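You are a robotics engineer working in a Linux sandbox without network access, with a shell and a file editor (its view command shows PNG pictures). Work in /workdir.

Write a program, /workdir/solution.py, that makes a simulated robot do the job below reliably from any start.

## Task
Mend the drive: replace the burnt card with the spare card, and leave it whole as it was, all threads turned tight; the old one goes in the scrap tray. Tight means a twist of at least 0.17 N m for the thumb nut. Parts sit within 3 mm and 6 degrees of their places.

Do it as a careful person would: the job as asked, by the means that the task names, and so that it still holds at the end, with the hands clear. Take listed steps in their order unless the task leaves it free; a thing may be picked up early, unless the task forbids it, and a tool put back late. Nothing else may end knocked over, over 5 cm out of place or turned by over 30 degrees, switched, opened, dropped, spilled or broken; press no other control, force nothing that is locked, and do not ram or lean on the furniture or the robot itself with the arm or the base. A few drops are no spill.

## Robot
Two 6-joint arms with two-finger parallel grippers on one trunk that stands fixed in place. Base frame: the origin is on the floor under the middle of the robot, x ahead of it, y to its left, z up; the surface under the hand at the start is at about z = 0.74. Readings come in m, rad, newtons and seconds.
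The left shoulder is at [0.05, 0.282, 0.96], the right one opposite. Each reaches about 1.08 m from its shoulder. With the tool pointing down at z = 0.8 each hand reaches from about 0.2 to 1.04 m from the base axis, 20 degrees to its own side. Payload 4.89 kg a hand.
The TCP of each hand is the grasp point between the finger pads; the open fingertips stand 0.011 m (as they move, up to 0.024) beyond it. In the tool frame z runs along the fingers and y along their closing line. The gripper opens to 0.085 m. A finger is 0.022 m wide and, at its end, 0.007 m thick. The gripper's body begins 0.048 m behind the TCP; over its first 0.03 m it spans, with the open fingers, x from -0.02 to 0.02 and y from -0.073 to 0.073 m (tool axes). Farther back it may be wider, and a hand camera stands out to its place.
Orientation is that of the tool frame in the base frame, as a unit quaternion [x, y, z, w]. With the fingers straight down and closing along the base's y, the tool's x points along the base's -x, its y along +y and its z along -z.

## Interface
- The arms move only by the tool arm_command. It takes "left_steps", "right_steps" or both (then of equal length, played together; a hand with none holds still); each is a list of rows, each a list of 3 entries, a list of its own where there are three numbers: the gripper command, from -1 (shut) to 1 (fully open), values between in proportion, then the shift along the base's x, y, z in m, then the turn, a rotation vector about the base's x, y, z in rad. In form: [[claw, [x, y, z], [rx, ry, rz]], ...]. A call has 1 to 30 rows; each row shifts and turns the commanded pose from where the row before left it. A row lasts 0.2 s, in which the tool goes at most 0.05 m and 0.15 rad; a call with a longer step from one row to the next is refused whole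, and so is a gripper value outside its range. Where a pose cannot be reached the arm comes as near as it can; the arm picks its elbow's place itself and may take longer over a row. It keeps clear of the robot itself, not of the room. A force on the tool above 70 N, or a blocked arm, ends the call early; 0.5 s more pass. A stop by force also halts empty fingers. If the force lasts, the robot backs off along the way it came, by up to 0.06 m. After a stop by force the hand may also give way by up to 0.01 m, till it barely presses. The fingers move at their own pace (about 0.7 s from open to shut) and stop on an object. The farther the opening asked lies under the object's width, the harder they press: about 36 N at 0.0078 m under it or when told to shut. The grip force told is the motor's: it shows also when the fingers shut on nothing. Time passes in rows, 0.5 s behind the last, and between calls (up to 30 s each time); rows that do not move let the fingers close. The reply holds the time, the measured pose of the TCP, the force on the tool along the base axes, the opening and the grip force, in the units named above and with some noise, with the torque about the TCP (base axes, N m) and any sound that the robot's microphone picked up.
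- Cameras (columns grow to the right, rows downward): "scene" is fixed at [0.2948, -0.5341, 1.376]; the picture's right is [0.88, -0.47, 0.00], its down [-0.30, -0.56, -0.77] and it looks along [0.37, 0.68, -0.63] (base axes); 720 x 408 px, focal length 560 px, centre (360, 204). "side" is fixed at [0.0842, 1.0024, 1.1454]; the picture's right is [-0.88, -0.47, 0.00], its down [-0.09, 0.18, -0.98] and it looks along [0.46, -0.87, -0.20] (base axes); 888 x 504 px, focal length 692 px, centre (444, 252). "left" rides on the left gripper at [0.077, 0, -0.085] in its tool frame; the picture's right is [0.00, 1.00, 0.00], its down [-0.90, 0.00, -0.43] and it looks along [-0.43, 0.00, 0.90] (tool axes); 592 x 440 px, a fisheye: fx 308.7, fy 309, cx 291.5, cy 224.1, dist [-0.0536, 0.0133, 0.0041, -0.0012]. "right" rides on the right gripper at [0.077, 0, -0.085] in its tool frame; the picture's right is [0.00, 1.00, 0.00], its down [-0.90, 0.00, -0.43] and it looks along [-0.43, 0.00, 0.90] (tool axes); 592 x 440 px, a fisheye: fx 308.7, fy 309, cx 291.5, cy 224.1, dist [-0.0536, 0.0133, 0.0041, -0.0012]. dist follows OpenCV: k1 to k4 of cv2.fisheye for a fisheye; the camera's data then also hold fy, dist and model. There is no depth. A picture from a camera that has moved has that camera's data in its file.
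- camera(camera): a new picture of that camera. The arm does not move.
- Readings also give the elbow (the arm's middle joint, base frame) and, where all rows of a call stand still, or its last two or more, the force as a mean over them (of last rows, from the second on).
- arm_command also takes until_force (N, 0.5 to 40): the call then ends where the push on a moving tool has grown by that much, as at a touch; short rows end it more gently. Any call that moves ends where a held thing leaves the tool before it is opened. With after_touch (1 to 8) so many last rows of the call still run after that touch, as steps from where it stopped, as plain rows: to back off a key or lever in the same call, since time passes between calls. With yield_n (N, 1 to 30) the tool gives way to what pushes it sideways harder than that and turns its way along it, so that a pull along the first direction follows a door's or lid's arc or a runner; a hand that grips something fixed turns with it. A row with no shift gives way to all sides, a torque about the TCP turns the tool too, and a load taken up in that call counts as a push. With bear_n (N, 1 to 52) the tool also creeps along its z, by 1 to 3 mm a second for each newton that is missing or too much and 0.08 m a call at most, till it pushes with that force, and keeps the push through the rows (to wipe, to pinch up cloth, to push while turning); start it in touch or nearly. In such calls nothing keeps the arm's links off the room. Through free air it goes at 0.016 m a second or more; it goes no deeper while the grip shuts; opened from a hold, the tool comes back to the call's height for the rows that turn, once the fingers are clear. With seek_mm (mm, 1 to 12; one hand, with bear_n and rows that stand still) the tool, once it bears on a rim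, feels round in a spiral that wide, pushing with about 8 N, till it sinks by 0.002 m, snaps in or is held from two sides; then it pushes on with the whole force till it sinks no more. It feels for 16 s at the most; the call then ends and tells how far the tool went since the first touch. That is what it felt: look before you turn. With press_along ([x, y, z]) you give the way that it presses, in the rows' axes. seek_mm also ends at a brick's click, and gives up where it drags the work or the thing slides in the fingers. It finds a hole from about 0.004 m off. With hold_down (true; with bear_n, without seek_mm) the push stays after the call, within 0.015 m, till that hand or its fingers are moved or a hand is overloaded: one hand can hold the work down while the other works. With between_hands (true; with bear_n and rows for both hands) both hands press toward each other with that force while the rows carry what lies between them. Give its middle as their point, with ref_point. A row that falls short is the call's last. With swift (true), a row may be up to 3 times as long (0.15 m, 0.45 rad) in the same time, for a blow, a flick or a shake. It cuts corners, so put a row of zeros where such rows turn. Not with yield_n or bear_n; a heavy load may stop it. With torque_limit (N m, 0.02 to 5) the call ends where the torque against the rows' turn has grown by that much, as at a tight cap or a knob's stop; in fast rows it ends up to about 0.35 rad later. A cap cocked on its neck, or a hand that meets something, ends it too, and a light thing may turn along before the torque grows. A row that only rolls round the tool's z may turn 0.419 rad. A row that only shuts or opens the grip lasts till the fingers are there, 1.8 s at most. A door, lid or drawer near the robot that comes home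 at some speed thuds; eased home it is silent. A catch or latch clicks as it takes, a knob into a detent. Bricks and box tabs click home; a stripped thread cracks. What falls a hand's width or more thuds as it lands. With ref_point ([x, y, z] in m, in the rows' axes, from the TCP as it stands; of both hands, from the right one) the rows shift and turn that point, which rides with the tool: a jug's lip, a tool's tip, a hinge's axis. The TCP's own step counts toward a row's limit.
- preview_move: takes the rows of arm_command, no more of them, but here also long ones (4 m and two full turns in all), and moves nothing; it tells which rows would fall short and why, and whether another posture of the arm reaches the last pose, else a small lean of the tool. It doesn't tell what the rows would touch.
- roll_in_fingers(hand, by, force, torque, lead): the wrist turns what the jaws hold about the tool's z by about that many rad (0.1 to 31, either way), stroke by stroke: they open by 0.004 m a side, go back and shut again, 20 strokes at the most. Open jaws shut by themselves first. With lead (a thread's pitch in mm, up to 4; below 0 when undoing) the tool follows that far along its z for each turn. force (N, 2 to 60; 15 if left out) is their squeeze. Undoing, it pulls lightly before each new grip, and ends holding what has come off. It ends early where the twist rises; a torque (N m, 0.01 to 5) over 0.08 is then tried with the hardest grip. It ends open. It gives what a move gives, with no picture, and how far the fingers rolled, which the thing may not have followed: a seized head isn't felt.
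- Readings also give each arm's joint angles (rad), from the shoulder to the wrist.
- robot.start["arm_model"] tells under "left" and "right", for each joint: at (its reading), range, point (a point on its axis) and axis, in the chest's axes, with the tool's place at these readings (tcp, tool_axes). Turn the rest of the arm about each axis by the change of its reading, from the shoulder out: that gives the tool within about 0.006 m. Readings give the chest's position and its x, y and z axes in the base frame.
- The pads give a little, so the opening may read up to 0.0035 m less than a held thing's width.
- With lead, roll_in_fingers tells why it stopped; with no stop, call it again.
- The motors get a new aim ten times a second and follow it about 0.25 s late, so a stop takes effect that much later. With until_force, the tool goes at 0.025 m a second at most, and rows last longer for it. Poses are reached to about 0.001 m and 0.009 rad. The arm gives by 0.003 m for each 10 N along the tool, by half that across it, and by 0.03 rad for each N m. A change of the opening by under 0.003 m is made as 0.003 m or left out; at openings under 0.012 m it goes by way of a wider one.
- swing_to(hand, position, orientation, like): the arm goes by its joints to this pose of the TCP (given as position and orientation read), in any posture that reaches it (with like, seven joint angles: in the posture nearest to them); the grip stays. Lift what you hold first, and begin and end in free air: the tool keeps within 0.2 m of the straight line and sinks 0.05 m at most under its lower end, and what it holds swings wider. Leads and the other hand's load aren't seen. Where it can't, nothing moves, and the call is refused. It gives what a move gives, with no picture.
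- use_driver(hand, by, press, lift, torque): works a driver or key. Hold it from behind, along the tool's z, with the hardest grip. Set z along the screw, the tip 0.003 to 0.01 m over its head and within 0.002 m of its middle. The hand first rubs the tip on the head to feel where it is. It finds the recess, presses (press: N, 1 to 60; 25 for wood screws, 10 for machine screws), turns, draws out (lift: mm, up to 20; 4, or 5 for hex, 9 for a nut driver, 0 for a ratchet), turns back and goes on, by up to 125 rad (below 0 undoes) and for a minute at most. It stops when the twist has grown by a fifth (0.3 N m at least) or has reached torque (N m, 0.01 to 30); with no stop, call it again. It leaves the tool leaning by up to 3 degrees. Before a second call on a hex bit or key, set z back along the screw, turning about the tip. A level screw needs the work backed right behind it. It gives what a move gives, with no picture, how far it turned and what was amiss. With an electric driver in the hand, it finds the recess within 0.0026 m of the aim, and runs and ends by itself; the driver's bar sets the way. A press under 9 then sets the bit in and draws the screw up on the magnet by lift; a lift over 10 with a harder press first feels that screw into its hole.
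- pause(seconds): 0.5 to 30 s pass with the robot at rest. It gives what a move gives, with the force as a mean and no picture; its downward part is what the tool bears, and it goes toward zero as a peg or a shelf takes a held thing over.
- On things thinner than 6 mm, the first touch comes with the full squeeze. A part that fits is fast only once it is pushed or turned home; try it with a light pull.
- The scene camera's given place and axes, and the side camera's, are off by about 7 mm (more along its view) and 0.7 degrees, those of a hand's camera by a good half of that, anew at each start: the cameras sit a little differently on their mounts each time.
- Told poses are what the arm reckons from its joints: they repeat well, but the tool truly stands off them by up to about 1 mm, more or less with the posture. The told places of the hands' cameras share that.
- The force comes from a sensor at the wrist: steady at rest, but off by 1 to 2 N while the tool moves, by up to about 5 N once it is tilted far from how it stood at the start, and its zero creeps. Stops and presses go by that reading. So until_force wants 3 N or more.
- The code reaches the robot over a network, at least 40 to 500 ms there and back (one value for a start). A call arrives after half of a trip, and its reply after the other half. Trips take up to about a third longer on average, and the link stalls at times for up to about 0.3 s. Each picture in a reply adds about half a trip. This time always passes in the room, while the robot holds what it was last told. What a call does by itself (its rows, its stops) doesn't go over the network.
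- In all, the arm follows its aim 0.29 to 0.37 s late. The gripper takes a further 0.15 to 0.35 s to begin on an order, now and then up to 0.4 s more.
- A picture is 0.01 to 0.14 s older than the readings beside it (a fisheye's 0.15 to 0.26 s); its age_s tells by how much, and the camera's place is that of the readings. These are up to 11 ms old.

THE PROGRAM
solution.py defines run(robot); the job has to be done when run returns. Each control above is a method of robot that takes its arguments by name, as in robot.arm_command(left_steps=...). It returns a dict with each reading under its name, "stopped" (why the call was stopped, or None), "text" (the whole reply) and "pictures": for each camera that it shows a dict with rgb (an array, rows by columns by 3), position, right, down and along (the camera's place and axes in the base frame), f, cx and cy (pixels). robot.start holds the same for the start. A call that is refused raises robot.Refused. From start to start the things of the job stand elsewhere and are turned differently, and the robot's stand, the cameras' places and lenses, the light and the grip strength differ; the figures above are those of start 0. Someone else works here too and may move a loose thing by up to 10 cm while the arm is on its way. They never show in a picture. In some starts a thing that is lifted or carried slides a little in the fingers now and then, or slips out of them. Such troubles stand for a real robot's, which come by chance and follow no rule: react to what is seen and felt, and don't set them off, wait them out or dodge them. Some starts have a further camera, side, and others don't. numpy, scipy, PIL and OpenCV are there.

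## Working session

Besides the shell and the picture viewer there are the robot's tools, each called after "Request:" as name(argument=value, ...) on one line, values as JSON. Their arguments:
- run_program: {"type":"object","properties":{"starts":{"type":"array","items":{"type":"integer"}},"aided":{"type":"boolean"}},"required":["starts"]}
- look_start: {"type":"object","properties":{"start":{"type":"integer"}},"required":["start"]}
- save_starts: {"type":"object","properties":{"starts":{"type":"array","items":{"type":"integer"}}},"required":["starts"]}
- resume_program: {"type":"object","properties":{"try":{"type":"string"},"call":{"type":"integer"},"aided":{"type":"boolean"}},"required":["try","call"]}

Start 0 reads:
time: 0.0
left_position: [0.6754, 0.2416, 1.0253]
left_orientation: [0.0, 1.0, 0.0, 0.0]
left_wrist_force: [0.0, 0.0, 0.0]
left_wrist_torque: [0.0, 0.0, 0.0]
left_finger_gap: 0.0852
left_grasp_force: 0.0
left_joint angles: [0.072, 0.349, 0.0, 1.457, 1.806, 1.571, 0.072]
left_elbow: [0.2048, 0.403, 1.3591]
right_position: [0.5273, -0.1907, 1.0637]
right_orientation: [0.0, 1.0, 0.0, 0.0]
right_wrist_force: [0.0, 0.0, 0.0]
right_wrist_torque: [0.0, 0.0, 0.0]
right_finger_gap: 0.0852
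right_grasp_force: 0.1
right_joint angles: [0.195, 0.044, 0.0, 1.728, 1.773, 1.571, 0.195]
right_elbow: [0.077, -0.409, 1.3849]
chest position: [-0.0001, -0.0, 0.96]
chest axes: [[1.0, 0.0, 0.0], [0.0, 1.0, 0.0], [0.0, 0.0, 1.0]]
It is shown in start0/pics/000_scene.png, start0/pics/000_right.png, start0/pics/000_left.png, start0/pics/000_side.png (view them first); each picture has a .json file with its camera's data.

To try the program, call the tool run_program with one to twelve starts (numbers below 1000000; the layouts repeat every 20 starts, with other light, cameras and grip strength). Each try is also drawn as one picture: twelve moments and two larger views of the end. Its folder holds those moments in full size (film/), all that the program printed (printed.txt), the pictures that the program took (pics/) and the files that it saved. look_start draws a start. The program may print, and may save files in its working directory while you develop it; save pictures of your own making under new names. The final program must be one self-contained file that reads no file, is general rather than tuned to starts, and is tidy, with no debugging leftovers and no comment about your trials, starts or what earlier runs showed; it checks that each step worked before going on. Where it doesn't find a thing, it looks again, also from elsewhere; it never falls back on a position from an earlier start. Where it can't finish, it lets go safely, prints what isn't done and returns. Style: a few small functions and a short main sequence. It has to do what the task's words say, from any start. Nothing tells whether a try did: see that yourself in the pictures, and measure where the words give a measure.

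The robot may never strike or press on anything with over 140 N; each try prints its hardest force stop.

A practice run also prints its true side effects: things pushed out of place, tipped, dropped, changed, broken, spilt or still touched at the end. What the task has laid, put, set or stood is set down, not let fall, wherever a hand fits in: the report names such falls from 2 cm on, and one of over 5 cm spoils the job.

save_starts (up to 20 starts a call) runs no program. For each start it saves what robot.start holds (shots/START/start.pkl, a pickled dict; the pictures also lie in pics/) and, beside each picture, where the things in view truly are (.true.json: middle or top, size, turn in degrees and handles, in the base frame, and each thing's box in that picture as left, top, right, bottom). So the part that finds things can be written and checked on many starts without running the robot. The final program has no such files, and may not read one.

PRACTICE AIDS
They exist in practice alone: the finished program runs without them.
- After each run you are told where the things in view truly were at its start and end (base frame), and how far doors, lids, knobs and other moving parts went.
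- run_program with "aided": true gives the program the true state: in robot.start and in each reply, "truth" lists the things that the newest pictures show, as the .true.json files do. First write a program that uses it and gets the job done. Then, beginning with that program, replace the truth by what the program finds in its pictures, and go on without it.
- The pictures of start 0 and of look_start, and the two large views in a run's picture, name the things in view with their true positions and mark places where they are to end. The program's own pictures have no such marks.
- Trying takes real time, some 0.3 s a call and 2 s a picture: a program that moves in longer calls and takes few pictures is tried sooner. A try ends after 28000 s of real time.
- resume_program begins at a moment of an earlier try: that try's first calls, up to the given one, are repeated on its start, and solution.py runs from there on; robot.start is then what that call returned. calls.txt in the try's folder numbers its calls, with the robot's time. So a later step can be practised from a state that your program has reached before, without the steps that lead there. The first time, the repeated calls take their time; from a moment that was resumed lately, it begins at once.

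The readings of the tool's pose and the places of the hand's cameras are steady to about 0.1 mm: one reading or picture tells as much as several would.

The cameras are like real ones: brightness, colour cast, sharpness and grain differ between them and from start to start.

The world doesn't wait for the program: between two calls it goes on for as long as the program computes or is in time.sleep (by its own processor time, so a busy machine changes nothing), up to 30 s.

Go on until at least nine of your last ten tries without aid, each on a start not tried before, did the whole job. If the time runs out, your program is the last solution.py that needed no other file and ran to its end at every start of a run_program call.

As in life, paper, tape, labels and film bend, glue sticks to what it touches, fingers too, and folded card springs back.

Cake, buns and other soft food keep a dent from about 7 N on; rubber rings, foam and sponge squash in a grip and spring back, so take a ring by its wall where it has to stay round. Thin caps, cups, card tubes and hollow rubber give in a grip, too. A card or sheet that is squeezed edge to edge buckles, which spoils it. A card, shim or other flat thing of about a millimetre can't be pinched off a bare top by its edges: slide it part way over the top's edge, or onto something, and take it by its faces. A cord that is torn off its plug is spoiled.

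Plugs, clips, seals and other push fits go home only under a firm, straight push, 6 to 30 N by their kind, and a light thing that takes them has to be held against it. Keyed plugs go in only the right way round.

```bash
cd /workdir; ls -laR . | head -50; for f in start0/pics/*.json; do echo $f; cat $f; echo; done; nproc; free -g
```

```text
.:
total 16
drwxr-xr-x  4 agent agent 4096 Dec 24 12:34 .
drwxr-xr-x 22 root  root  4096 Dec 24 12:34 ..
drwxr-xr-x  2 agent agent 4096 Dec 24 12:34 pics
drwxr-xr-x  3 agent agent 4096 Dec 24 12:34 start0

./pics:
total 8
drwxr-xr-x 2 agent agent 4096 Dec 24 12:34 .
drwxr-xr-x 4 agent agent 4096 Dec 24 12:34 ..

./start0:
total 12
drwxr-xr-x 3 agent agent 4096 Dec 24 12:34 .
drwxr-xr-x 4 agent agent 4096 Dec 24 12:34 ..
drwxr-xr-x 2 agent agent 4096 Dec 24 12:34 pics

./start0/pics:
total 1660
drwxr-xr-x 2 agent agent   4096 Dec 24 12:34 .
drwxr-xr-x 3 agent agent   4096 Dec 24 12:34 ..
-rw-r--r-- 1 agent agent    270 Jan  1  1970 000_left.json
-rw-r--r-- 1 agent agent 362912 Jan  1  1970 000_left.png
-rw-r--r-- 1 agent agent    273 Jan  1  1970 000_right.json
-rw-r--r-- 1 agent agent 320289 Jan  1  1970 000_right.png
-rw-r--r-- 1 agent agent    197 Jan  1  1970 000_scene.json
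-rw-r--r-- 1 agent agent 490646 Jan  1  1970 000_scene.png
-rw-r--r-- 1 agent agent    199 Jan  1  1970 000_side.json
-rw-r--r-- 1 agent agent 492441 Jan  1  1970 000_side.png
start0/pics/000_left.json
{"position": [0.5986, 0.2423, 1.1101], "right": [0.0021, 1.0, -0.0], "down": [0.9031, -0.002, 0.4294], "along": [0.4294, -0.0009, -0.9031], "f": 308.7, "cx": 291.5, "cy": 224.1, "fy": 309.0, "dist": [-0.0536, 0.0133, 0.0041, -0.0012], "model": "fisheye", "age_s": 0.201}
start0/pics/000_right.json
{"position": [0.4514, -0.1906, 1.1482], "right": [0.0013, 1.0, 0.0001], "down": [0.9029, -0.0012, 0.4299], "along": [0.4299, -0.0004, -0.9029], "f": 308.7, "cx": 291.5, "cy": 224.1, "fy": 309.0, "dist": [-0.0536, 0.0133, 0.0041, -0.0012], "model": "fisheye", "age_s": 0.25}
start0/pics/000_scene.json
{"position": [0.2948, -0.5341, 1.376], "right": [0.881, -0.4731, 0.0], "down": [-0.2994, -0.5576, -0.7742], "along": [0.3663, 0.6821, -0.6329], "f": 560.5, "cx": 360.0, "cy": 204.0, "age_s": 0.114}
start0/pics/000_side.json
{"position": [0.0842, 1.0024, 1.1454], "right": [-0.8833, -0.4688, 0.0], "down": [-0.0931, 0.1755, -0.9801], "along": [0.4594, -0.8657, -0.1986], "f": 692.4, "cx": 444.0, "cy": 252.0, "age_s": 0.099}
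2
               total        used        free      shared  buff/cache   available
Mem:               3           0           3           0           0           3
Swap:              0           0           0
```

View /workdir/start0/pics/000_scene.png

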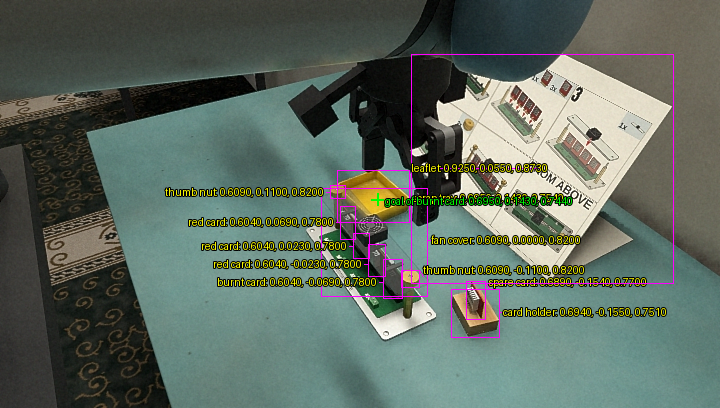

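View /workdir/start0/pics/000_right.png

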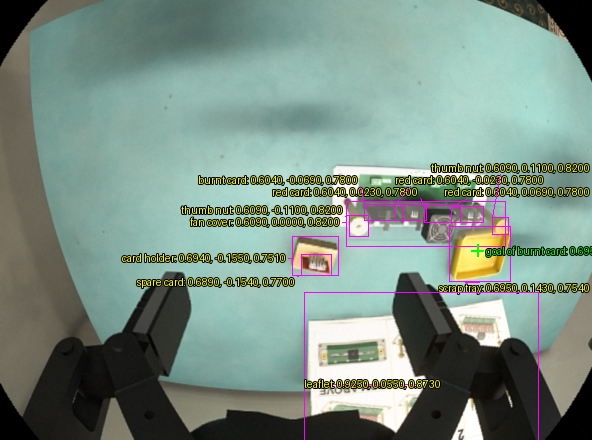

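View /workdir/start0/pics/000_left.png

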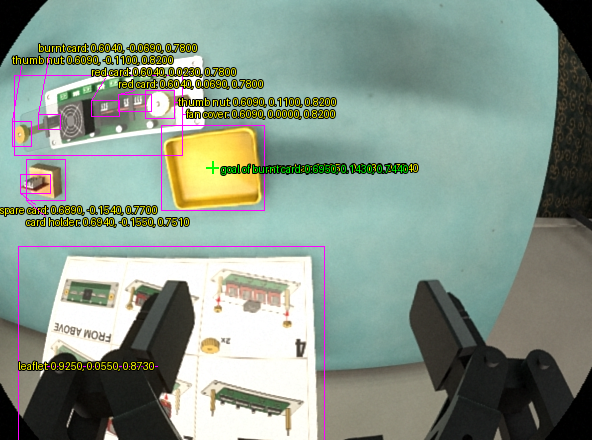

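View /workdir/start0/pics/000_side.png

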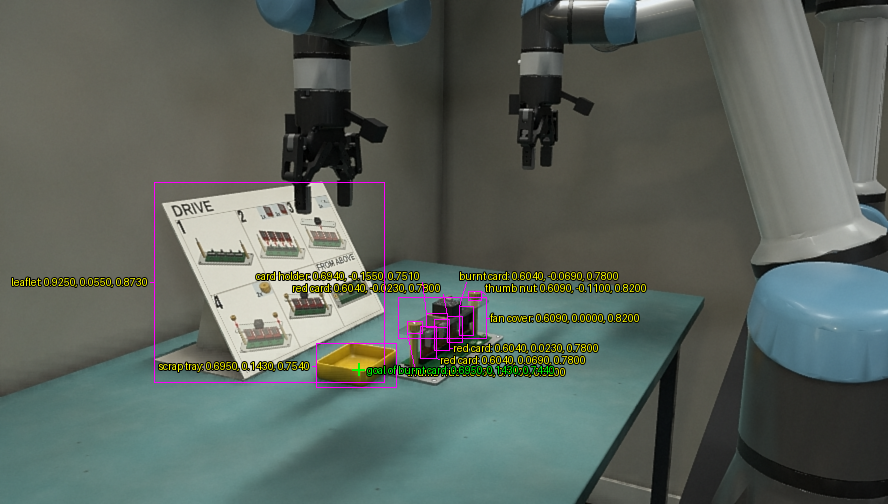

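Request:
save_starts(starts=[0,1,2,3,4,5,6,7,8,9,10,11,12,13,14,15,16,17,18,19])

```text
shots/0: start.pkl, pics/000_scene.true.json, pics/000_right.true.json, pics/000_left.true.json, pics/000_side.true.json
shots/1: start.pkl, pics/000_scene.true.json, pics/000_right.true.json, pics/000_left.true.json, pics/000_side.true.json
shots/2: start.pkl, pics/000_scene.true.json, pics/000_right.true.json, pics/000_left.true.json, pics/000_side.true.json
shots/3: start.pkl, pics/000_scene.true.json, pics/000_right.true.json, pics/000_left.true.json, pics/000_side.true.json
shots/4: start.pkl, pics/000_scene.true.json, pics/000_right.true.json, pics/000_left.true.json, pics/000_side.true.json
shots/5: start.pkl, pics/000_scene.true.json, pics/000_right.true.json, pics/000_left.true.json, pics/000_side.true.json
shots/6: start.pkl, pics/000_scene.true.json, pics/000_right.true.json, pics/000_left.true.json, pics/000_side.true.json
shots/7: start.pkl, pics/000_scene.true.json, pics/000_right.true.json, pics/000_left.true.json, pics/000_side.true.json
shots/8: start.pkl, pics/000_scene.true.json, pics/000_right.true.json, pics/000_left.true.json, pics/000_side.true.json
shots/9: start.pkl, pics/000_scene.true.json, pics/000_right.true.json, pics/000_left.true.json, pics/000_side.true.json
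shots/10: start.pkl, pics/000_scene.true.json, pics/000_right.true.json, pics/000_left.true.json, pics/000_side.true.json
shots/11: start.pkl, pics/000_scene.true.json, pics/000_right.true.json, pics/000_left.true.json, pics/000_side.true.json
shots/12: start.pkl, pics/000_scene.true.json, pics/000_right.true.json, pics/000_left.true.json, pics/000_side.true.json
shots/13: start.pkl, pics/000_scene.true.json, pics/000_right.true.json, pics/000_left.true.json, pics/000_side.true.json
shots/14: start.pkl, pics/000_scene.true.json, pics/000_right.true.json, pics/000_left.true.json, pics/000_side.true.json
shots/15: start.pkl, pics/000_scene.true.json, pics/000_right.true.json, pics/000_left.true.json, pics/000_side.true.json
shots/16: start.pkl, pics/000_scene.true.json, pics/000_right.true.json, pics/000_left.true.json, pics/000_side.true.json
shots/17: start.pkl, pics/000_scene.true.json, pics/000_right.true.json, pics/000_left.true.json, pics/000_side.true.json
shots/18: start.pkl, pics/000_scene.true.json, pics/000_right.true.json, pics/000_left.true.json, pics/000_side.true.json
shots/19: start.pkl, pics/000_scene.true.json, pics/000_right.true.json, pics/000_left.true.json, pics/000_side.true.json
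```

```bash
cd /workdir; ls shots/0 shots/0/pics; cat shots/0/pics/000_scene.true.json; echo; python3 -c "
import pickle
d=pickle.load(open('shots/0/start.pkl','rb'))
for k,v in d.items():
    if k=='pictures':
        for c,p in v.items(): print(c,{a:(b if a!='rgb' else b.shape) for a,b in p.items()})
    else: print(k,':',v)
"; python3 -c "import cv2,scipy,numpy,sys;print(cv2.__version__,scipy.__version__,numpy.__version__,sys.version)"; pip list 2>/dev/null
```

```text
shots/0:
pics
start.pkl

shots/0/pics:
000_left.json
000_left.png
000_left.true.json
000_right.json
000_right.png
000_right.true.json
000_scene.json
000_scene.png
000_scene.true.json
000_side.json
000_side.png
000_side.true.json
{"time_s": 0.0, "things": [{"name": "fan cover", "centre": [0.609, 0.0, 0.82], "size": [0.244, 0.052, 0.027], "yaw": -90.0, "tilt": 0, "foot_top_z": [0.806, 0.833], "box": [321, 188, 427, 296]}, {"name": "red card", "centre": [0.604, 0.069, 0.78], "size": [0.04, 0.012, 0.052], "yaw": -90.0, "tilt": 0, "foot_top_z": [0.755, 0.806], "box": [340, 206, 355, 239]}, {"name": "red card", "centre": [0.604, 0.023, 0.78], "size": [0.04, 0.012, 0.052], "yaw": -90.0, "tilt": 0, "foot_top_z": [0.755, 0.806], "box": [353, 233, 369, 258]}, {"name": "red card", "centre": [0.604, -0.023, 0.78], "size": [0.04, 0.012, 0.052], "yaw": -90.0, "tilt": 0, "foot_top_z": [0.755, 0.806], "box": [368, 244, 385, 276]}, {"name": "spare card", "centre": [0.689, -0.154, 0.77], "size": [0.04, 0.012, 0.052], "yaw": -103.0, "tilt": 1, "foot_top_z": [0.744, 0.795], "box": [466, 281, 485, 319]}, {"name": "thumb nut", "centre": [0.609, 0.11, 0.82], "size": [0.024, 0.024, 0.013], "yaw": -90.0, "tilt": 0, "foot_top_z": [0.813, 0.826], "box": [330, 185, 345, 198]}, {"name": "thumb nut", "centre": [0.609, -0.11, 0.82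], "size": [0.024, 0.024, 0.013], "yaw": -90.0, "tilt": 0, "foot_top_z": [0.813, 0.826], "box": [401, 270, 419, 287]}, {"name": "burnt card", "centre": [0.604, -0.069, 0.78], "size": [0.04, 0.012, 0.052], "yaw": -90.0, "tilt": 0, "foot_top_z": [0.755, 0.806], "box": [383, 259, 402, 298]}, {"name": "scrap tray", "top": [0.695, 0.143, 0.744], "size": [0.104, 0.084], "yaw": 94.0}, {"name": "scrap tray", "centre": [0.695, 0.143, 0.754], "size": [0.11, 0.09, 0.028], "yaw": 94.0, "tilt": 0, "foot_top_z": [0.74, 0.768], "box": [337, 170, 409, 222]}, {"name": "card holder", "centre": [0.694, -0.155, 0.751], "size": [0.06, 0.044, 0.022], "yaw": -103.0, "tilt": 0, "foot_top_z": [0.74, 0.762], "box": [451, 289, 499, 337]}, {"name": "leaflet", "centre": [0.925, 0.055, 0.873], "size": [0.42, 0.193, 0.265], "yaw": -88.0, "tilt": 0, "foot_top_z": [0.74, 1.005], "box": [411, 54, 673, 283]}]}
stopped : None
text : time: 0.0
left_position: [0.6754, 0.2416, 1.0253]
left_orientation: [0.0, 1.0, 0.0, 0.0]
left_wrist_force: [0.0, 0.0, 0.0]
left_wrist_torque: [0.0, 0.0, 0.0]
left_finger_gap: 0.0852
left_grasp_force: 0.0
left_joint angles: [0.072, 0.349, 0.0, 1.457, 1.806, 1.571, 0.072]
left_elbow: [0.2048, 0.403, 1.3591]
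right_position: [0.5273, -0.1907, 1.0637]
right_orientation: [0.0, 1.0, 0.0, 0.0]
right_wrist_force: [0.0, 0.0, 0.0]
right_wrist_torque: [0.0, 0.0, 0.0]
right_finger_gap: 0.0852
right_grasp_force: 0.1
right_joint angles: [0.195, 0.044, 0.0, 1.728, 1.773, 1.571, 0.195]
right_elbow: [0.077, -0.409, 1.3849]
chest position: [-0.0001, -0.0, 0.96]
chest axes: [[1.0, 0.0, 0.0], [0.0, 1.0, 0.0], [0.0, 0.0, 1.0]]
time : 0.0
left_position : [0.6754, 0.2416, 1.0253]
left_orientation : [0.0, 1.0, 0.0, 0.0]
left_wrist_force : [0.0, 0.0, 0.0]
left_wrist_torque : [0.0, 0.0, 0.0]
left_finger_gap : 0.0852
left_grasp_force : 0.0
left_joint angles : [0.072, 0.349, 0.0, 1.457, 1.806, 1.571, 0.072]
left_elbow : [0.2048, 0.403, 1.3591]
right_position : [0.5273, -0.1907, 1.0637]
right_orientation : [0.0, 1.0, 0.0, 0.0]
right_wrist_force : [0.0, 0.0, 0.0]
right_wrist_torque : [0.0, 0.0, 0.0]
right_finger_gap : 0.0852
right_grasp_force : 0.1
right_joint angles : [0.195, 0.044, 0.0, 1.728, 1.773, 1.571, 0.195]
right_elbow : [0.077, -0.409, 1.3849]
chest position : [-0.0001, -0.0, 0.96]
chest axes : [[1.0, 0.0, 0.0], [0.0, 1.0, 0.0], [0.0, 0.0, 1.0]]
scene {'position': array([ 0.2948, -0.5341,  1.376 ]), 'right': array([ 0.881 , -0.4731,  0.    ]), 'down': array([-0.2994, -0.5576, -0.7742]), 'along': array([ 0.3663,  0.6821, -0.6329]), 'f': 560.5, 'cx': 360.0, 'cy': 204.0, 'age_s': 0.114, 'rgb': (408, 720, 3)}
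right {'position': array([ 0.4514, -0.1906,  1.1482]), 'right': array([1.3e-03, 1.0e+00, 1.0e-04]), 'down': array([ 0.9029, -0.0012,  0.4299]), 'along': array([ 4.299e-01, -4.000e-04, -9.029e-01]), 'f': 308.7, 'cx': 291.5, 'cy': 224.1, 'fy': 309.0, 'dist': array([-0.0536,  0.0133,  0.0041, -0.0012]), 'model': 'fisheye', 'age_s': 0.25, 'rgb': (440, 592, 3)}
left {'position': array([0.5986, 0.2423, 1.1101]), 'right': array([ 0.0021,  1.    , -0.    ]), 'down': array([ 0.9031, -0.002 ,  0.4294]), 'along': array([ 4.294e-01, -9.000e-04, -9.031e-01]), 'f': 308.7, 'cx': 291.5, 'cy': 224.1, 'fy': 309.0, 'dist': array([-0.0536,  0.0133,  0.0041, -0.0012]), 'model': 'fisheye', 'age_s': 0.201, 'rgb': (440, 592, 3)}
side {'position': array([0.0842, 1.0024, 1.1454]), 'right': array([-0.8833, -0.4688,  0.    ]), 'down': array([-0.0931,  0.1755, -0.9801]), 'along': array([ 0.4594, -0.8657, -0.1986]), 'f': 692.4, 'cx': 444.0, 'cy': 252.0, 'age_s': 0.099, 'rgb': (504, 888, 3)}
arm_model : {'left': {'at': [0.07138, 0.34941, 0.0, 1.45805, 1.80729, 1.57062, 0.07086], 'range': [[-2.96706, 2.96706], [-1.65806, 1.95477], [0.0, 0.0], [0.03491, 2.86234], [-1.15192, 4.76475], [-2.96706, 2.96706], [-3.05433, 3.05433]], 'point': [[0.06, 0.42, 0.0], [0.0502, 0.2824, 0.0], [0.0502, 0.2824, 0.0], [0.2046, 0.4026, 0.3993], [0.5847, 0.3754, 0.3074], [0.5757, 0.2488, 0.3074], [0.6754, 0.2416, 0.2074]], 'axis': [[0.0, 0.0, -1.0], [0.0714, 0.9974, 0.0], [0.0, 0.0, 0.0], [0.0714, 0.9974, 0.0], [-0.0714, -0.9974, 0.0], [0.9975, -0.0714, -0.0002], [0.0002, 0.0002, 1.0]], 'slides': [False, False, False, False, False, False, False], 'tcp': [0.6754, 0.2416, 0.0654], 'tool_axes': [[-1.0, 0.0006, 0.0002], [0.0006, 1.0, -0.0002], [-0.0002, -0.0002, -1.0]]}, 'right': {'at': [0.196, 0.04451, 0.0, 1.72875, 1.77325, 1.57062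, 0.196], 'range': [[-2.96706, 2.96706], [-1.65806, 1.95477], [0.0, 0.0], [0.03491, 2.86234], [-1.15192, 4.76475], [-2.96706, 2.96706], [-3.05433, 3.05433]], 'point': [[0.06, -0.42, 0.0], [0.0331, -0.2846, 0.0], [0.0331, -0.2846, 0.0], [0.0772, -0.4095, 0.4246], [0.4538, -0.3347, 0.3458], [0.4291, -0.2101, 0.3458], [0.5272, -0.1906, 0.2458]], 'axis': [[0.0, 0.0, 1.0], [-0.1948, 0.9808, 0.0], [0.0, 0.0, 0.0], [-0.1948, 0.9808, 0.0], [0.1948, -0.9808, 0.0], [-0.9808, -0.1948, 0.0], [0.0, 0.0001, -1.0]], 'slides': [False, False, False, False, False, False, False], 'tcp': [0.5272, -0.1906, 0.1037], 'tool_axes': [[-1.0, 0.0, 0.0], [0.0, 1.0, 0.0001], [0.0, 0.0001, -1.0]]}}
4.12.0 1.16.1 2.3.5 3.13.15 (main, Aug  5 2026, 12:25:43) [GCC 15.3.0]
```

```bash
cd /workdir; cat > summ.py <<'E'
import json,glob,pickle,numpy as np
for s in range(20):
    d=pickle.load(open(f'shots/{s}/start.pkl','rb'))
    T={}
    for f in glob.glob(f'shots/{s}/pics/*.true.json'):
        for t in json.load(open(f))['things']:
            if 'centre' in t: T[(t['name'],tuple(t['centre']))]=t
    print('==',s,list(d['pictures']),'L',d['left_position'],'R',d['right_position'],d['left_orientation'],d['right_orientation'],'chest',d['chest position'],d['chest axes'][0])
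    for k in sorted(T):
        t=T[k]; print('   ',t['name'],t['centre'],t['size'],t['yaw'],t['tilt'],t['foot_top_z'])
E
python3 summ.py | head -150
```

```text
== 0 ['scene', 'right', 'left', 'side'] L [0.6754, 0.2416, 1.0253] R [0.5273, -0.1907, 1.0637] [0.0, 1.0, 0.0, 0.0] [0.0, 1.0, 0.0, 0.0] chest [-0.0001, -0.0, 0.96] [1.0, 0.0, 0.0]
    burnt card [0.604, -0.069, 0.78] [0.04, 0.012, 0.052] -90.0 0 [0.755, 0.806]
    card holder [0.694, -0.155, 0.751] [0.06, 0.044, 0.022] -103.0 0 [0.74, 0.762]
    fan cover [0.609, 0.0, 0.82] [0.244, 0.052, 0.027] -90.0 0 [0.806, 0.833]
    leaflet [0.925, 0.055, 0.873] [0.42, 0.193, 0.265] -88.0 0 [0.74, 1.005]
    red card [0.604, -0.023, 0.78] [0.04, 0.012, 0.052] -90.0 0 [0.755, 0.806]
    red card [0.604, 0.023, 0.78] [0.04, 0.012, 0.052] -90.0 0 [0.755, 0.806]
    red card [0.604, 0.069, 0.78] [0.04, 0.012, 0.052] -90.0 0 [0.755, 0.806]
    scrap tray [0.695, 0.143, 0.754] [0.11, 0.09, 0.028] 94.0 0 [0.74, 0.768]
    spare card [0.689, -0.154, 0.77] [0.04, 0.012, 0.052] -103.0 1 [0.744, 0.795]
    thumb nut [0.609, -0.11, 0.82] [0.024, 0.024, 0.013] -90.0 0 [0.813, 0.826]
    thumb nut [0.609, 0.11, 0.82] [0.024, 0.024, 0.013] -90.0 0 [0.813, 0.826]
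== 1 ['scene', 'right', 'left', 'side'] L [0.65, 0.3532, 1.0976] R [0.5495, -0.1113, 1.104] [0.0, 1.0, 0.0, -0.001] [0.0, 1.0, 0.0, 0.0] chest [-0.0, 0.0, 0.96] [1.0, 0.0, 0.0]
    burnt card [0.604, 0.031, 0.78] [0.04, 0.012, 0.052] -90.0 0 [0.755, 0.806]
    card holder [0.497, -0.076, 0.751] [0.06, 0.044, 0.022] -115.0 0 [0.74, 0.762]
    fan cover [0.609, 0.1, 0.82] [0.244, 0.052, 0.027] -90.0 0 [0.806, 0.833]
    leaflet [0.942, 0.201, 0.873] [0.42, 0.193, 0.265] -84.0 0 [0.74, 1.005]
    red card [0.604, 0.077, 0.78] [0.04, 0.012, 0.052] -90.0 0 [0.755, 0.806]
    red card [0.604, 0.123, 0.78] [0.04, 0.012, 0.052] -90.0 0 [0.755, 0.806]
    red card [0.604, 0.169, 0.78] [0.04, 0.012, 0.052] -90.0 0 [0.755, 0.806]
    scrap tray [0.651, 0.291, 0.754] [0.11, 0.09, 0.028] -38.0 0 [0.74, 0.768]
    spare card [0.492, -0.074, 0.77] [0.04, 0.012, 0.052] -115.0 1 [0.744, 0.795]
    thumb nut [0.609, -0.01, 0.82] [0.024, 0.024, 0.013] -90.0 0 [0.813, 0.826]
    thumb nut [0.609, 0.21, 0.82] [0.024, 0.024, 0.013] -90.0 0 [0.813, 0.826]
== 2 ['scene', 'right', 'left', 'side'] L [0.5338, 0.1711, 1.1051] R [0.586, -0.2049, 1.0902] [0.0, 1.0, 0.0, 0.0] [0.0, 1.0, 0.0, 0.0] chest [-0.0, -0.0001, 0.9601] [1.0, 0.0, 0.0]
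    burnt card [0.704, -0.069, 0.78] [0.04, 0.012, 0.052] -90.0 0 [0.755, 0.806]
    card holder [0.61, -0.144, 0.751] [0.06, 0.044, 0.022] -91.0 0 [0.74, 0.762]
    fan cover [0.709, 0.0, 0.82] [0.244, 0.052, 0.027] -90.0 0 [0.806, 0.833]
    leaflet [0.888, -0.046, 0.873] [0.42, 0.193, 0.265] -89.0 0 [0.74, 1.005]
    red card [0.704, -0.023, 0.78] [0.04, 0.012, 0.052] -90.0 0 [0.755, 0.806]
    red card [0.704, 0.023, 0.78] [0.04, 0.012, 0.052] -90.0 0 [0.755, 0.806]
    red card [0.704, 0.069, 0.78] [0.04, 0.012, 0.052] -90.0 0 [0.755, 0.806]
    scrap tray [0.694, 0.23, 0.754] [0.11, 0.09, 0.028] -90.0 0 [0.74, 0.768]
    spare card [0.605, -0.144, 0.77] [0.04, 0.012, 0.052] -91.0 1 [0.744, 0.795]
    thumb nut [0.709, -0.11, 0.82] [0.024, 0.024, 0.013] -90.0 0 [0.813, 0.826]
    thumb nut [0.709, 0.11, 0.82] [0.024, 0.024, 0.013] -90.0 0 [0.813, 0.826]
== 3 ['scene', 'right', 'left', 'side'] L [0.4964, 0.2608, 1.1212] R [0.529, -0.1854, 1.1044] [-0.001, 1.0, -0.001, 0.0] [0.0, 1.0, 0.0, 0.0] chest [-0.0, -0.0, 0.9598] [1.0, 0.0, 0.0]
    burnt card [0.654, -0.019, 0.78] [0.04, 0.012, 0.052] -90.0 0 [0.755, 0.806]
    card holder [0.546, -0.103, 0.751] [0.06, 0.044, 0.022] -59.0 0 [0.74, 0.762]
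    fan cover [0.659, 0.05, 0.82] [0.244, 0.052, 0.027] -90.0 0 [0.806, 0.833]
    red card [0.654, 0.027, 0.78] [0.04, 0.012, 0.052] -90.0 0 [0.755, 0.806]
    red card [0.654, 0.073, 0.78] [0.04, 0.012, 0.052] -90.0 0 [0.755, 0.806]
    red card [0.654, 0.119, 0.78] [0.04, 0.012, 0.052] -90.0 0 [0.755, 0.806]
    scrap tray [0.677, 0.248, 0.754] [0.11, 0.09, 0.028] 88.0 0 [0.74, 0.768]
    spare card [0.541, -0.106, 0.77] [0.04, 0.012, 0.052] -59.0 1 [0.744, 0.795]
    thumb nut [0.659, -0.06, 0.82] [0.024, 0.024, 0.013] -90.0 0 [0.813, 0.826]
    thumb nut [0.659, 0.16, 0.82] [0.024, 0.024, 0.013] -90.0 0 [0.813, 0.826]
== 4 ['scene', 'right', 'left', 'side'] L [0.6032, 0.2275, 1.0591] R [0.6026, -0.2756, 1.0673] [0.0, 1.0, 0.0, 0.001] [0.0, 1.0, 0.0, 0.0] chest [0.0001, -0.0001, 0.9601] [1.0, 0.0, 0.0]
    burnt card [0.654, -0.069, 0.78] [0.04, 0.012, 0.052] -90.0 0 [0.755, 0.806]
    card holder [0.621, -0.207, 0.751] [0.06, 0.044, 0.022] -91.0 0 [0.74, 0.762]
    fan cover [0.659, 0.0, 0.82] [0.244, 0.052, 0.027] -90.0 0 [0.806, 0.833]
    leaflet [0.905, 0.029, 0.873] [0.42, 0.193, 0.265] -101.0 0 [0.74, 1.005]
    red card [0.654, -0.023, 0.78] [0.04, 0.012, 0.052] -90.0 0 [0.755, 0.806]
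    red card [0.654, 0.023, 0.78] [0.04, 0.012, 0.052] -90.0 0 [0.755, 0.806]
    red card [0.654, 0.069, 0.78] [0.04, 0.012, 0.052] -90.0 0 [0.755, 0.806]
    scrap tray [0.644, 0.23, 0.754] [0.11, 0.09, 0.028] -90.0 0 [0.74, 0.768]
    spare card [0.615, -0.207, 0.77] [0.04, 0.012, 0.052] -91.0 1 [0.744, 0.795]
    thumb nut [0.659, -0.11, 0.82] [0.024, 0.024, 0.013] -90.0 0 [0.813, 0.826]
    thumb nut [0.659, 0.11, 0.82] [0.024, 0.024, 0.013] -90.0 0 [0.813, 0.826]
== 5 ['scene', 'right', 'left', 'side'] L [0.5717, 0.2281, 1.0191] R [0.6209, -0.2789, 1.1183] [0.0, 1.0, -0.001, -0.001] [0.0, 1.0, 0.0, 0.001] chest [-0.0, 0.0001, 0.9598] [1.0, 0.0, 0.0]
    burnt card [0.604, -0.119, 0.78] [0.04, 0.012, 0.052] -90.0 0 [0.755, 0.806]
    card holder [0.659, -0.268, 0.751] [0.06, 0.044, 0.022] -94.0 0 [0.74, 0.762]
    fan cover [0.609, -0.05, 0.82] [0.244, 0.052, 0.027] -90.0 0 [0.806, 0.833]
    leaflet [0.84, -0.111, 0.873] [0.42, 0.193, 0.265] -83.0 0 [0.74, 1.005]
    red card [0.604, -0.073, 0.78] [0.04, 0.012, 0.052] -90.0 0 [0.755, 0.806]
    red card [0.604, -0.027, 0.78] [0.04, 0.012, 0.052] -90.0 0 [0.755, 0.806]
    red card [0.604, 0.019, 0.78] [0.04, 0.012, 0.052] -90.0 0 [0.755, 0.806]
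    scrap tray [0.594, 0.18, 0.754] [0.11, 0.09, 0.028] -90.0 0 [0.74, 0.768]
    spare card [0.654, -0.268, 0.77] [0.04, 0.012, 0.052] -94.0 1 [0.744, 0.795]
    thumb nut [0.609, -0.16, 0.82] [0.024, 0.024, 0.013] -90.0 0 [0.813, 0.826]
    thumb nut [0.609, 0.06, 0.82] [0.024, 0.024, 0.013] -90.0 0 [0.813, 0.826]
== 6 ['scene', 'right', 'left', 'side'] L [0.5824, 0.2492, 1.1068] R [0.5294, -0.1848, 1.0662] [0.0, 1.0, 0.0, 0.0] [0.0, 1.0, 0.0, 0.0] chest [0.0, -0.0001, 0.96] [1.0, 0.0, 0.0]
    burnt card [0.604, -0.069, 0.78] [0.04, 0.012, 0.052] -90.0 0 [0.755, 0.806]
    card holder [0.725, -0.18, 0.751] [0.06, 0.044, 0.022] -66.0 0 [0.74, 0.762]
    fan cover [0.609, 0.0, 0.82] [0.244, 0.052, 0.027] -90.0 0 [0.806, 0.833]
    red card [0.604, -0.023, 0.78] [0.04, 0.012, 0.052] -90.0 0 [0.755, 0.806]
    red card [0.604, 0.023, 0.78] [0.04, 0.012, 0.052] -90.0 0 [0.755, 0.806]
    red card [0.604, 0.069, 0.78] [0.04, 0.012, 0.052] -90.0 0 [0.755, 0.806]
    scrap tray [0.594, 0.23, 0.754] [0.11, 0.09, 0.028] -90.0 0 [0.74, 0.768]
    spare card [0.72, -0.182, 0.77] [0.04, 0.012, 0.052] -66.0 1 [0.744, 0.795]
    thumb nut [0.609, -0.11, 0.82] [0.024, 0.024, 0.013] -90.0 0 [0.813, 0.826]
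    thumb nut [0.609, 0.11, 0.82] [0.024, 0.024, 0.013] -90.0 0 [0.813, 0.826]
== 7 ['scene', 'right', 'left', 'side'] L [0.5143, 0.2219, 1.1199] R [0.6418, -0.3067, 1.0748] [0.001, 1.0, 0.0, 0.0] [-0.001, 1.0, 0.0, -0.001] chest [0.0, -0.0001, 0.9599] [1.0, 0.0004, 0.0]
    burnt card [0.604, -0.069, 0.78] [0.04, 0.012, 0.052] -90.0 0 [0.755, 0.806]
    card holder [0.515, -0.176, 0.751] [0.06, 0.044, 0.022] -59.0 0 [0.74, 0.762]
    fan cover [0.609, 0.0, 0.82] [0.244, 0.052, 0.027] -90.0 0 [0.806, 0.833]
    red card [0.604, -0.023, 0.78] [0.04, 0.012, 0.052] -90.0 0 [0.755, 0.806]
    red card [0.604, 0.023, 0.78] [0.04, 0.012, 0.052] -90.0 0 [0.755, 0.806]
    red card [0.604, 0.069, 0.78] [0.04, 0.012, 0.052] -90.0 0 [0.755, 0.806]
    scrap tray [0.617, 0.203, 0.754] [0.11, 0.09, 0.028] 159.0 0 [0.74, 0.768]
    spare card [0.51, -0.179, 0.77] [0.04, 0.012, 0.052] -59.0 1 [0.744, 0.795]
    thumb nut [0.609, -0.11, 0.82] [0.024, 0.024, 0.013] -90.0 0 [0.813, 0.826]
    thumb nut [0.609, 0.11, 0.82] [0.024, 0.024, 0.013] -90.0 0 [0.813, 0.826]
== 8 ['scene', 'right', 'left', 'side'] L [0.5979, 0.1203, 1.0205] R [0.6197, -0.3433, 1.0916] [0.0, 1.0, 0.0, 0.0] [0.0, 1.0, -0.001, 0.001] chest [-0.0, 0.0001, 0.96] [1.0, 0.0004, 0.0]
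    burnt card [0.604, -0.119, 0.78] [0.04, 0.012, 0.052] -90.0 0 [0.755, 0.806]
    card holder [0.63, -0.234, 0.751] [0.06, 0.044, 0.022] -92.0 0 [0.74, 0.762]
    fan cover [0.609, -0.05, 0.82] [0.244, 0.052, 0.027] -90.0 0 [0.806, 0.833]
    leaflet [0.901, -0.043, 0.873] [0.42, 0.193, 0.265] -75.0 0 [0.74, 1.005]
    red card [0.604, -0.073, 0.78] [0.04, 0.012, 0.052] -90.0 0 [0.755, 0.806]
    red card [0.604, -0.027, 0.78] [0.04, 0.012, 0.052] -90.0 0 [0.755, 0.806]
    red card [0.604, 0.019, 0.78] [0.04, 0.012, 0.052] -90.0 0 [0.755, 0.806]
    scrap tray [0.614, 0.145, 0.754] [0.11, 0.09, 0.028] -164.0 0 [0.74, 0.768]
    spare card [0.625, -0.234, 0.77] [0.04, 0.012, 0.052] -92.0 1 [0.744, 0.795]
    thumb nut [0.609, -0.16, 0.82] [0.024, 0.024, 0.013] -90.0 0 [0.813, 0.826]
    thumb nut [0.609, 0.06, 0.82] [0.024, 0.024, 0.013] -90.0 0 [0.813, 0.826]
== 9 ['scene', 'right', 'left', 'side'] L [0.5745, 0.2042, 1.0662] R [0.688, -0.3591, 1.0234] [-0.001, 1.0, 0.0, 0.0] [-0.001, 1.0, -0.002, 0.0] chest [0.0001, 0.0002, 0.96] [1.0, 0.0004, 0.0]
    burnt card [0.554, -0.119, 0.78] [0.04, 0.012, 0.052] -90.0 0 [0.755, 0.806]
    card holder [0.428, -0.174, 0.751] [0.06, 0.044, 0.022] -98.0 0 [0.74, 0.762]
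    fan cover [0.559, -0.05, 0.82] [0.244, 0.052, 0.027] -90.0 0 [0.806, 0.833]
    leaflet [0.784, -0.022, 0.873] [0.42, 0.193, 0.265] -107.0 0 [0.74, 1.005]
    red card [0.554, -0.073, 0.78] [0.04, 0.012, 0.052] -90.0 0 [0.755, 0.806]
    red card [0.554, -0.027, 0.78] [0.04, 0.012, 0.052] -90.0 0 [0.755, 0.806]
    red card [0.554, 0.019, 0.78] [0.04, 0.012, 0.052] -90.0 0 [0.755, 0.806]
    scrap tray [0.544, 0.18, 0.754] [0.11, 0.09, 0.028] -90.0 0 [0.74, 0.768]
    spare card [0.423, -0.173, 0.77] [0.04, 0.012, 0.052] -98.0 1 [0.744, 0.795]
    thumb nut [0.559, -0.16, 0.82] [0.024, 0.024, 0.013] -90.0 0 [0.813, 0.826]
    thumb nut [0.559, 0.06, 0.82] [0.024, 0.024, 0.013] -90.0 0 [0.813, 0.826]
== 10 ['scene', 'right', 'left', 'side'] L [0.5524, 0.0952, 1.1167] R [0.6257, -0.3656, 1.0433] [0.0, 1.0, 0.0, 0.0] [-0.001, 1.0, -0.002, 0.0] chest [-0.0001, 0.0, 0.9599] [1.0, 0.0004, 0.0]
    burnt card [0.604, -0.119, 0.78] [0.04, 0.012, 0.052] -90.0 0 [0.755, 0.806]
    card holder [0.458, -0.273, 0.751] [0.06, 0.044, 0.022] -111.0 0 [0.74, 0.762]
    fan cover [0.609, -0.05, 0.82] [0.244, 0.052, 0.027] -90.0 0 [0.806, 0.833]
    leaflet [0.893, -0.141, 0.873] [0.42, 0.193, 0.265] -82.0 0 [0.74, 1.005]
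    red card [0.604, -0.073, 0.78] [0.04, 0.012, 0.052] -90.0 0 [0.755, 0.806]
    red card [0.604, -0.027, 0.78] [0.04, 0.012, 0.052] -90.0 0 [0.755, 0.806]
    red card [0.604, 0.019, 0.78] [0.04, 0.012, 0.052] -90.0 0 [0.755, 0.806]
    scrap tray [0.65, 0.138, 0.754] [0.11, 0.09, 0.028] -15.0 0 [0.74, 0.768]
    spare card [0.453, -0.271, 0.77] [0.04, 0.012, 0.052] -111.0 1 [0.744, 0.795]
    thumb nut [0.609, -0.16, 0.82] [0.024, 0.024, 0.013] -90.0 0 [0.813, 0.826]
    thumb nut [0.609, 0.06, 0.82] [0.024, 0.024, 0.013] -90.0 0 [0.813, 0.826]
== 11 ['scene', 'right', 'left', 'side'] L [0.5765, 0.287, 1.0658] R [0.5507, -0.3228, 1.0918] [-0.001, 1.0, 0.0, 0.001] [0.0, 1.0, 0.0, 0.0] chest [0.0, 0.0, 0.9599] [1.0, 0.0004, 0.0]
    burnt card [0.604, -0.069, 0.78] [0.04, 0.012, 0.052] -90.0 0 [0.755, 0.806]
    card holder [0.598, -0.222, 0.751] [0.06, 0.044, 0.022] -85.0 0 [0.74, 0.762]
    fan cover [0.609, 0.0, 0.82] [0.244, 0.052, 0.027] -90.0 0 [0.806, 0.833]
    leaflet [0.853, 0.125, 0.873] [0.42, 0.193, 0.265] -92.0 0 [0.74, 1.005]
    red card [0.604, -0.023, 0.78] [0.04, 0.012, 0.052] -90.0 0 [0.755, 0.806]
    red card [0.604, 0.023, 0.78] [0.04, 0.012, 0.052] -90.0 0 [0.755, 0.806]
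    red card [0.604, 0.069, 0.78] [0.04, 0.012, 0.052] -90.0 0 [0.755, 0.806]
    scrap tray [0.594, 0.23, 0.754] [0.11, 0.09, 0.028] -90.0 0 [0.74, 0.768]
    spare card [0.592, -0.222, 0.77] [0.04, 0.012, 0.052] -85.0 1 [0.744, 0.795]
    thumb nut [0.609, -0.11, 0.82] [0.024, 0.024, 0.013] -90.0 0 [0.813, 0.826]
    thumb nut [0.609, 0.11, 0.82] [0.024, 0.024, 0.013] -90.0 0 [0.813, 0.826]
== 12 ['scene', 'right', 'left', 'side'] L [0.6328, 0.2797, 1.1214] R [0.6749, -0.2043, 1.0275] [0.002, 1.0, 0.0, 0.001] [0.0, 1.0, 0.0, 0.0] chest [-0.0, 0.0002, 0.9598] [1.0, 0.0, 0.0]
    burnt card [0.604, -0.019, 0.78] [0.04, 0.012, 0.052] -90.0 0 [0.755, 0.806]
    card holder [0.567, -0.169, 0.751] [0.06, 0.044, 0.022] -85.0 0 [0.74, 0.762]
    fan cover [0.609, 0.05, 0.82] [0.244, 0.052, 0.027] -90.0 0 [0.806, 0.833]
    leaflet [0.879, 0.115, 0.873] [0.42, 0.193, 0.265] -82.0 0 [0.74, 1.005]
    red card [0.604, 0.027, 0.78] [0.04, 0.012, 0.052] -90.0 0 [0.755, 0.806]
    red card [0.604, 0.073, 0.78] [0.04, 0.012, 0.052] -90.0 0 [0.755, 0.806]
    red card [0.604, 0.119, 0.78] [0.04, 0.012, 0.052] -90.0 0 [0.755, 0.806]
    scrap tray [0.594, 0.28, 0.754] [0.11, 0.09, 0.028] -90.0 0 [0.74, 0.768]
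```

```bash
cd /workdir; python3 -c "
import cv2,numpy as np
ims=[cv2.imread(f'shots/{s}/pics/000_scene.png') for s in range(20)]
print([i.shape for i in ims])
ims=[cv2.resize(i,(480,272)) for i in ims]
cv2.imwrite('m.png',np.vstack([np.hstack(ims[i*4:i*4+4]) for i in range(5)]))
"
```

```text
[(408, 720, 3), (408, 720, 3), (408, 720, 3), (408, 720, 3), (408, 720, 3), (408, 720, 3), (408, 720, 3), (408, 720, 3), (408, 720, 3), (408, 720, 3), (408, 720, 3), (408, 720, 3), (408, 720, 3), (408, 720, 3), (408, 720, 3), (408, 720, 3), (408, 720, 3), (408, 720, 3), (408, 720, 3), (408, 720, 3)]
```

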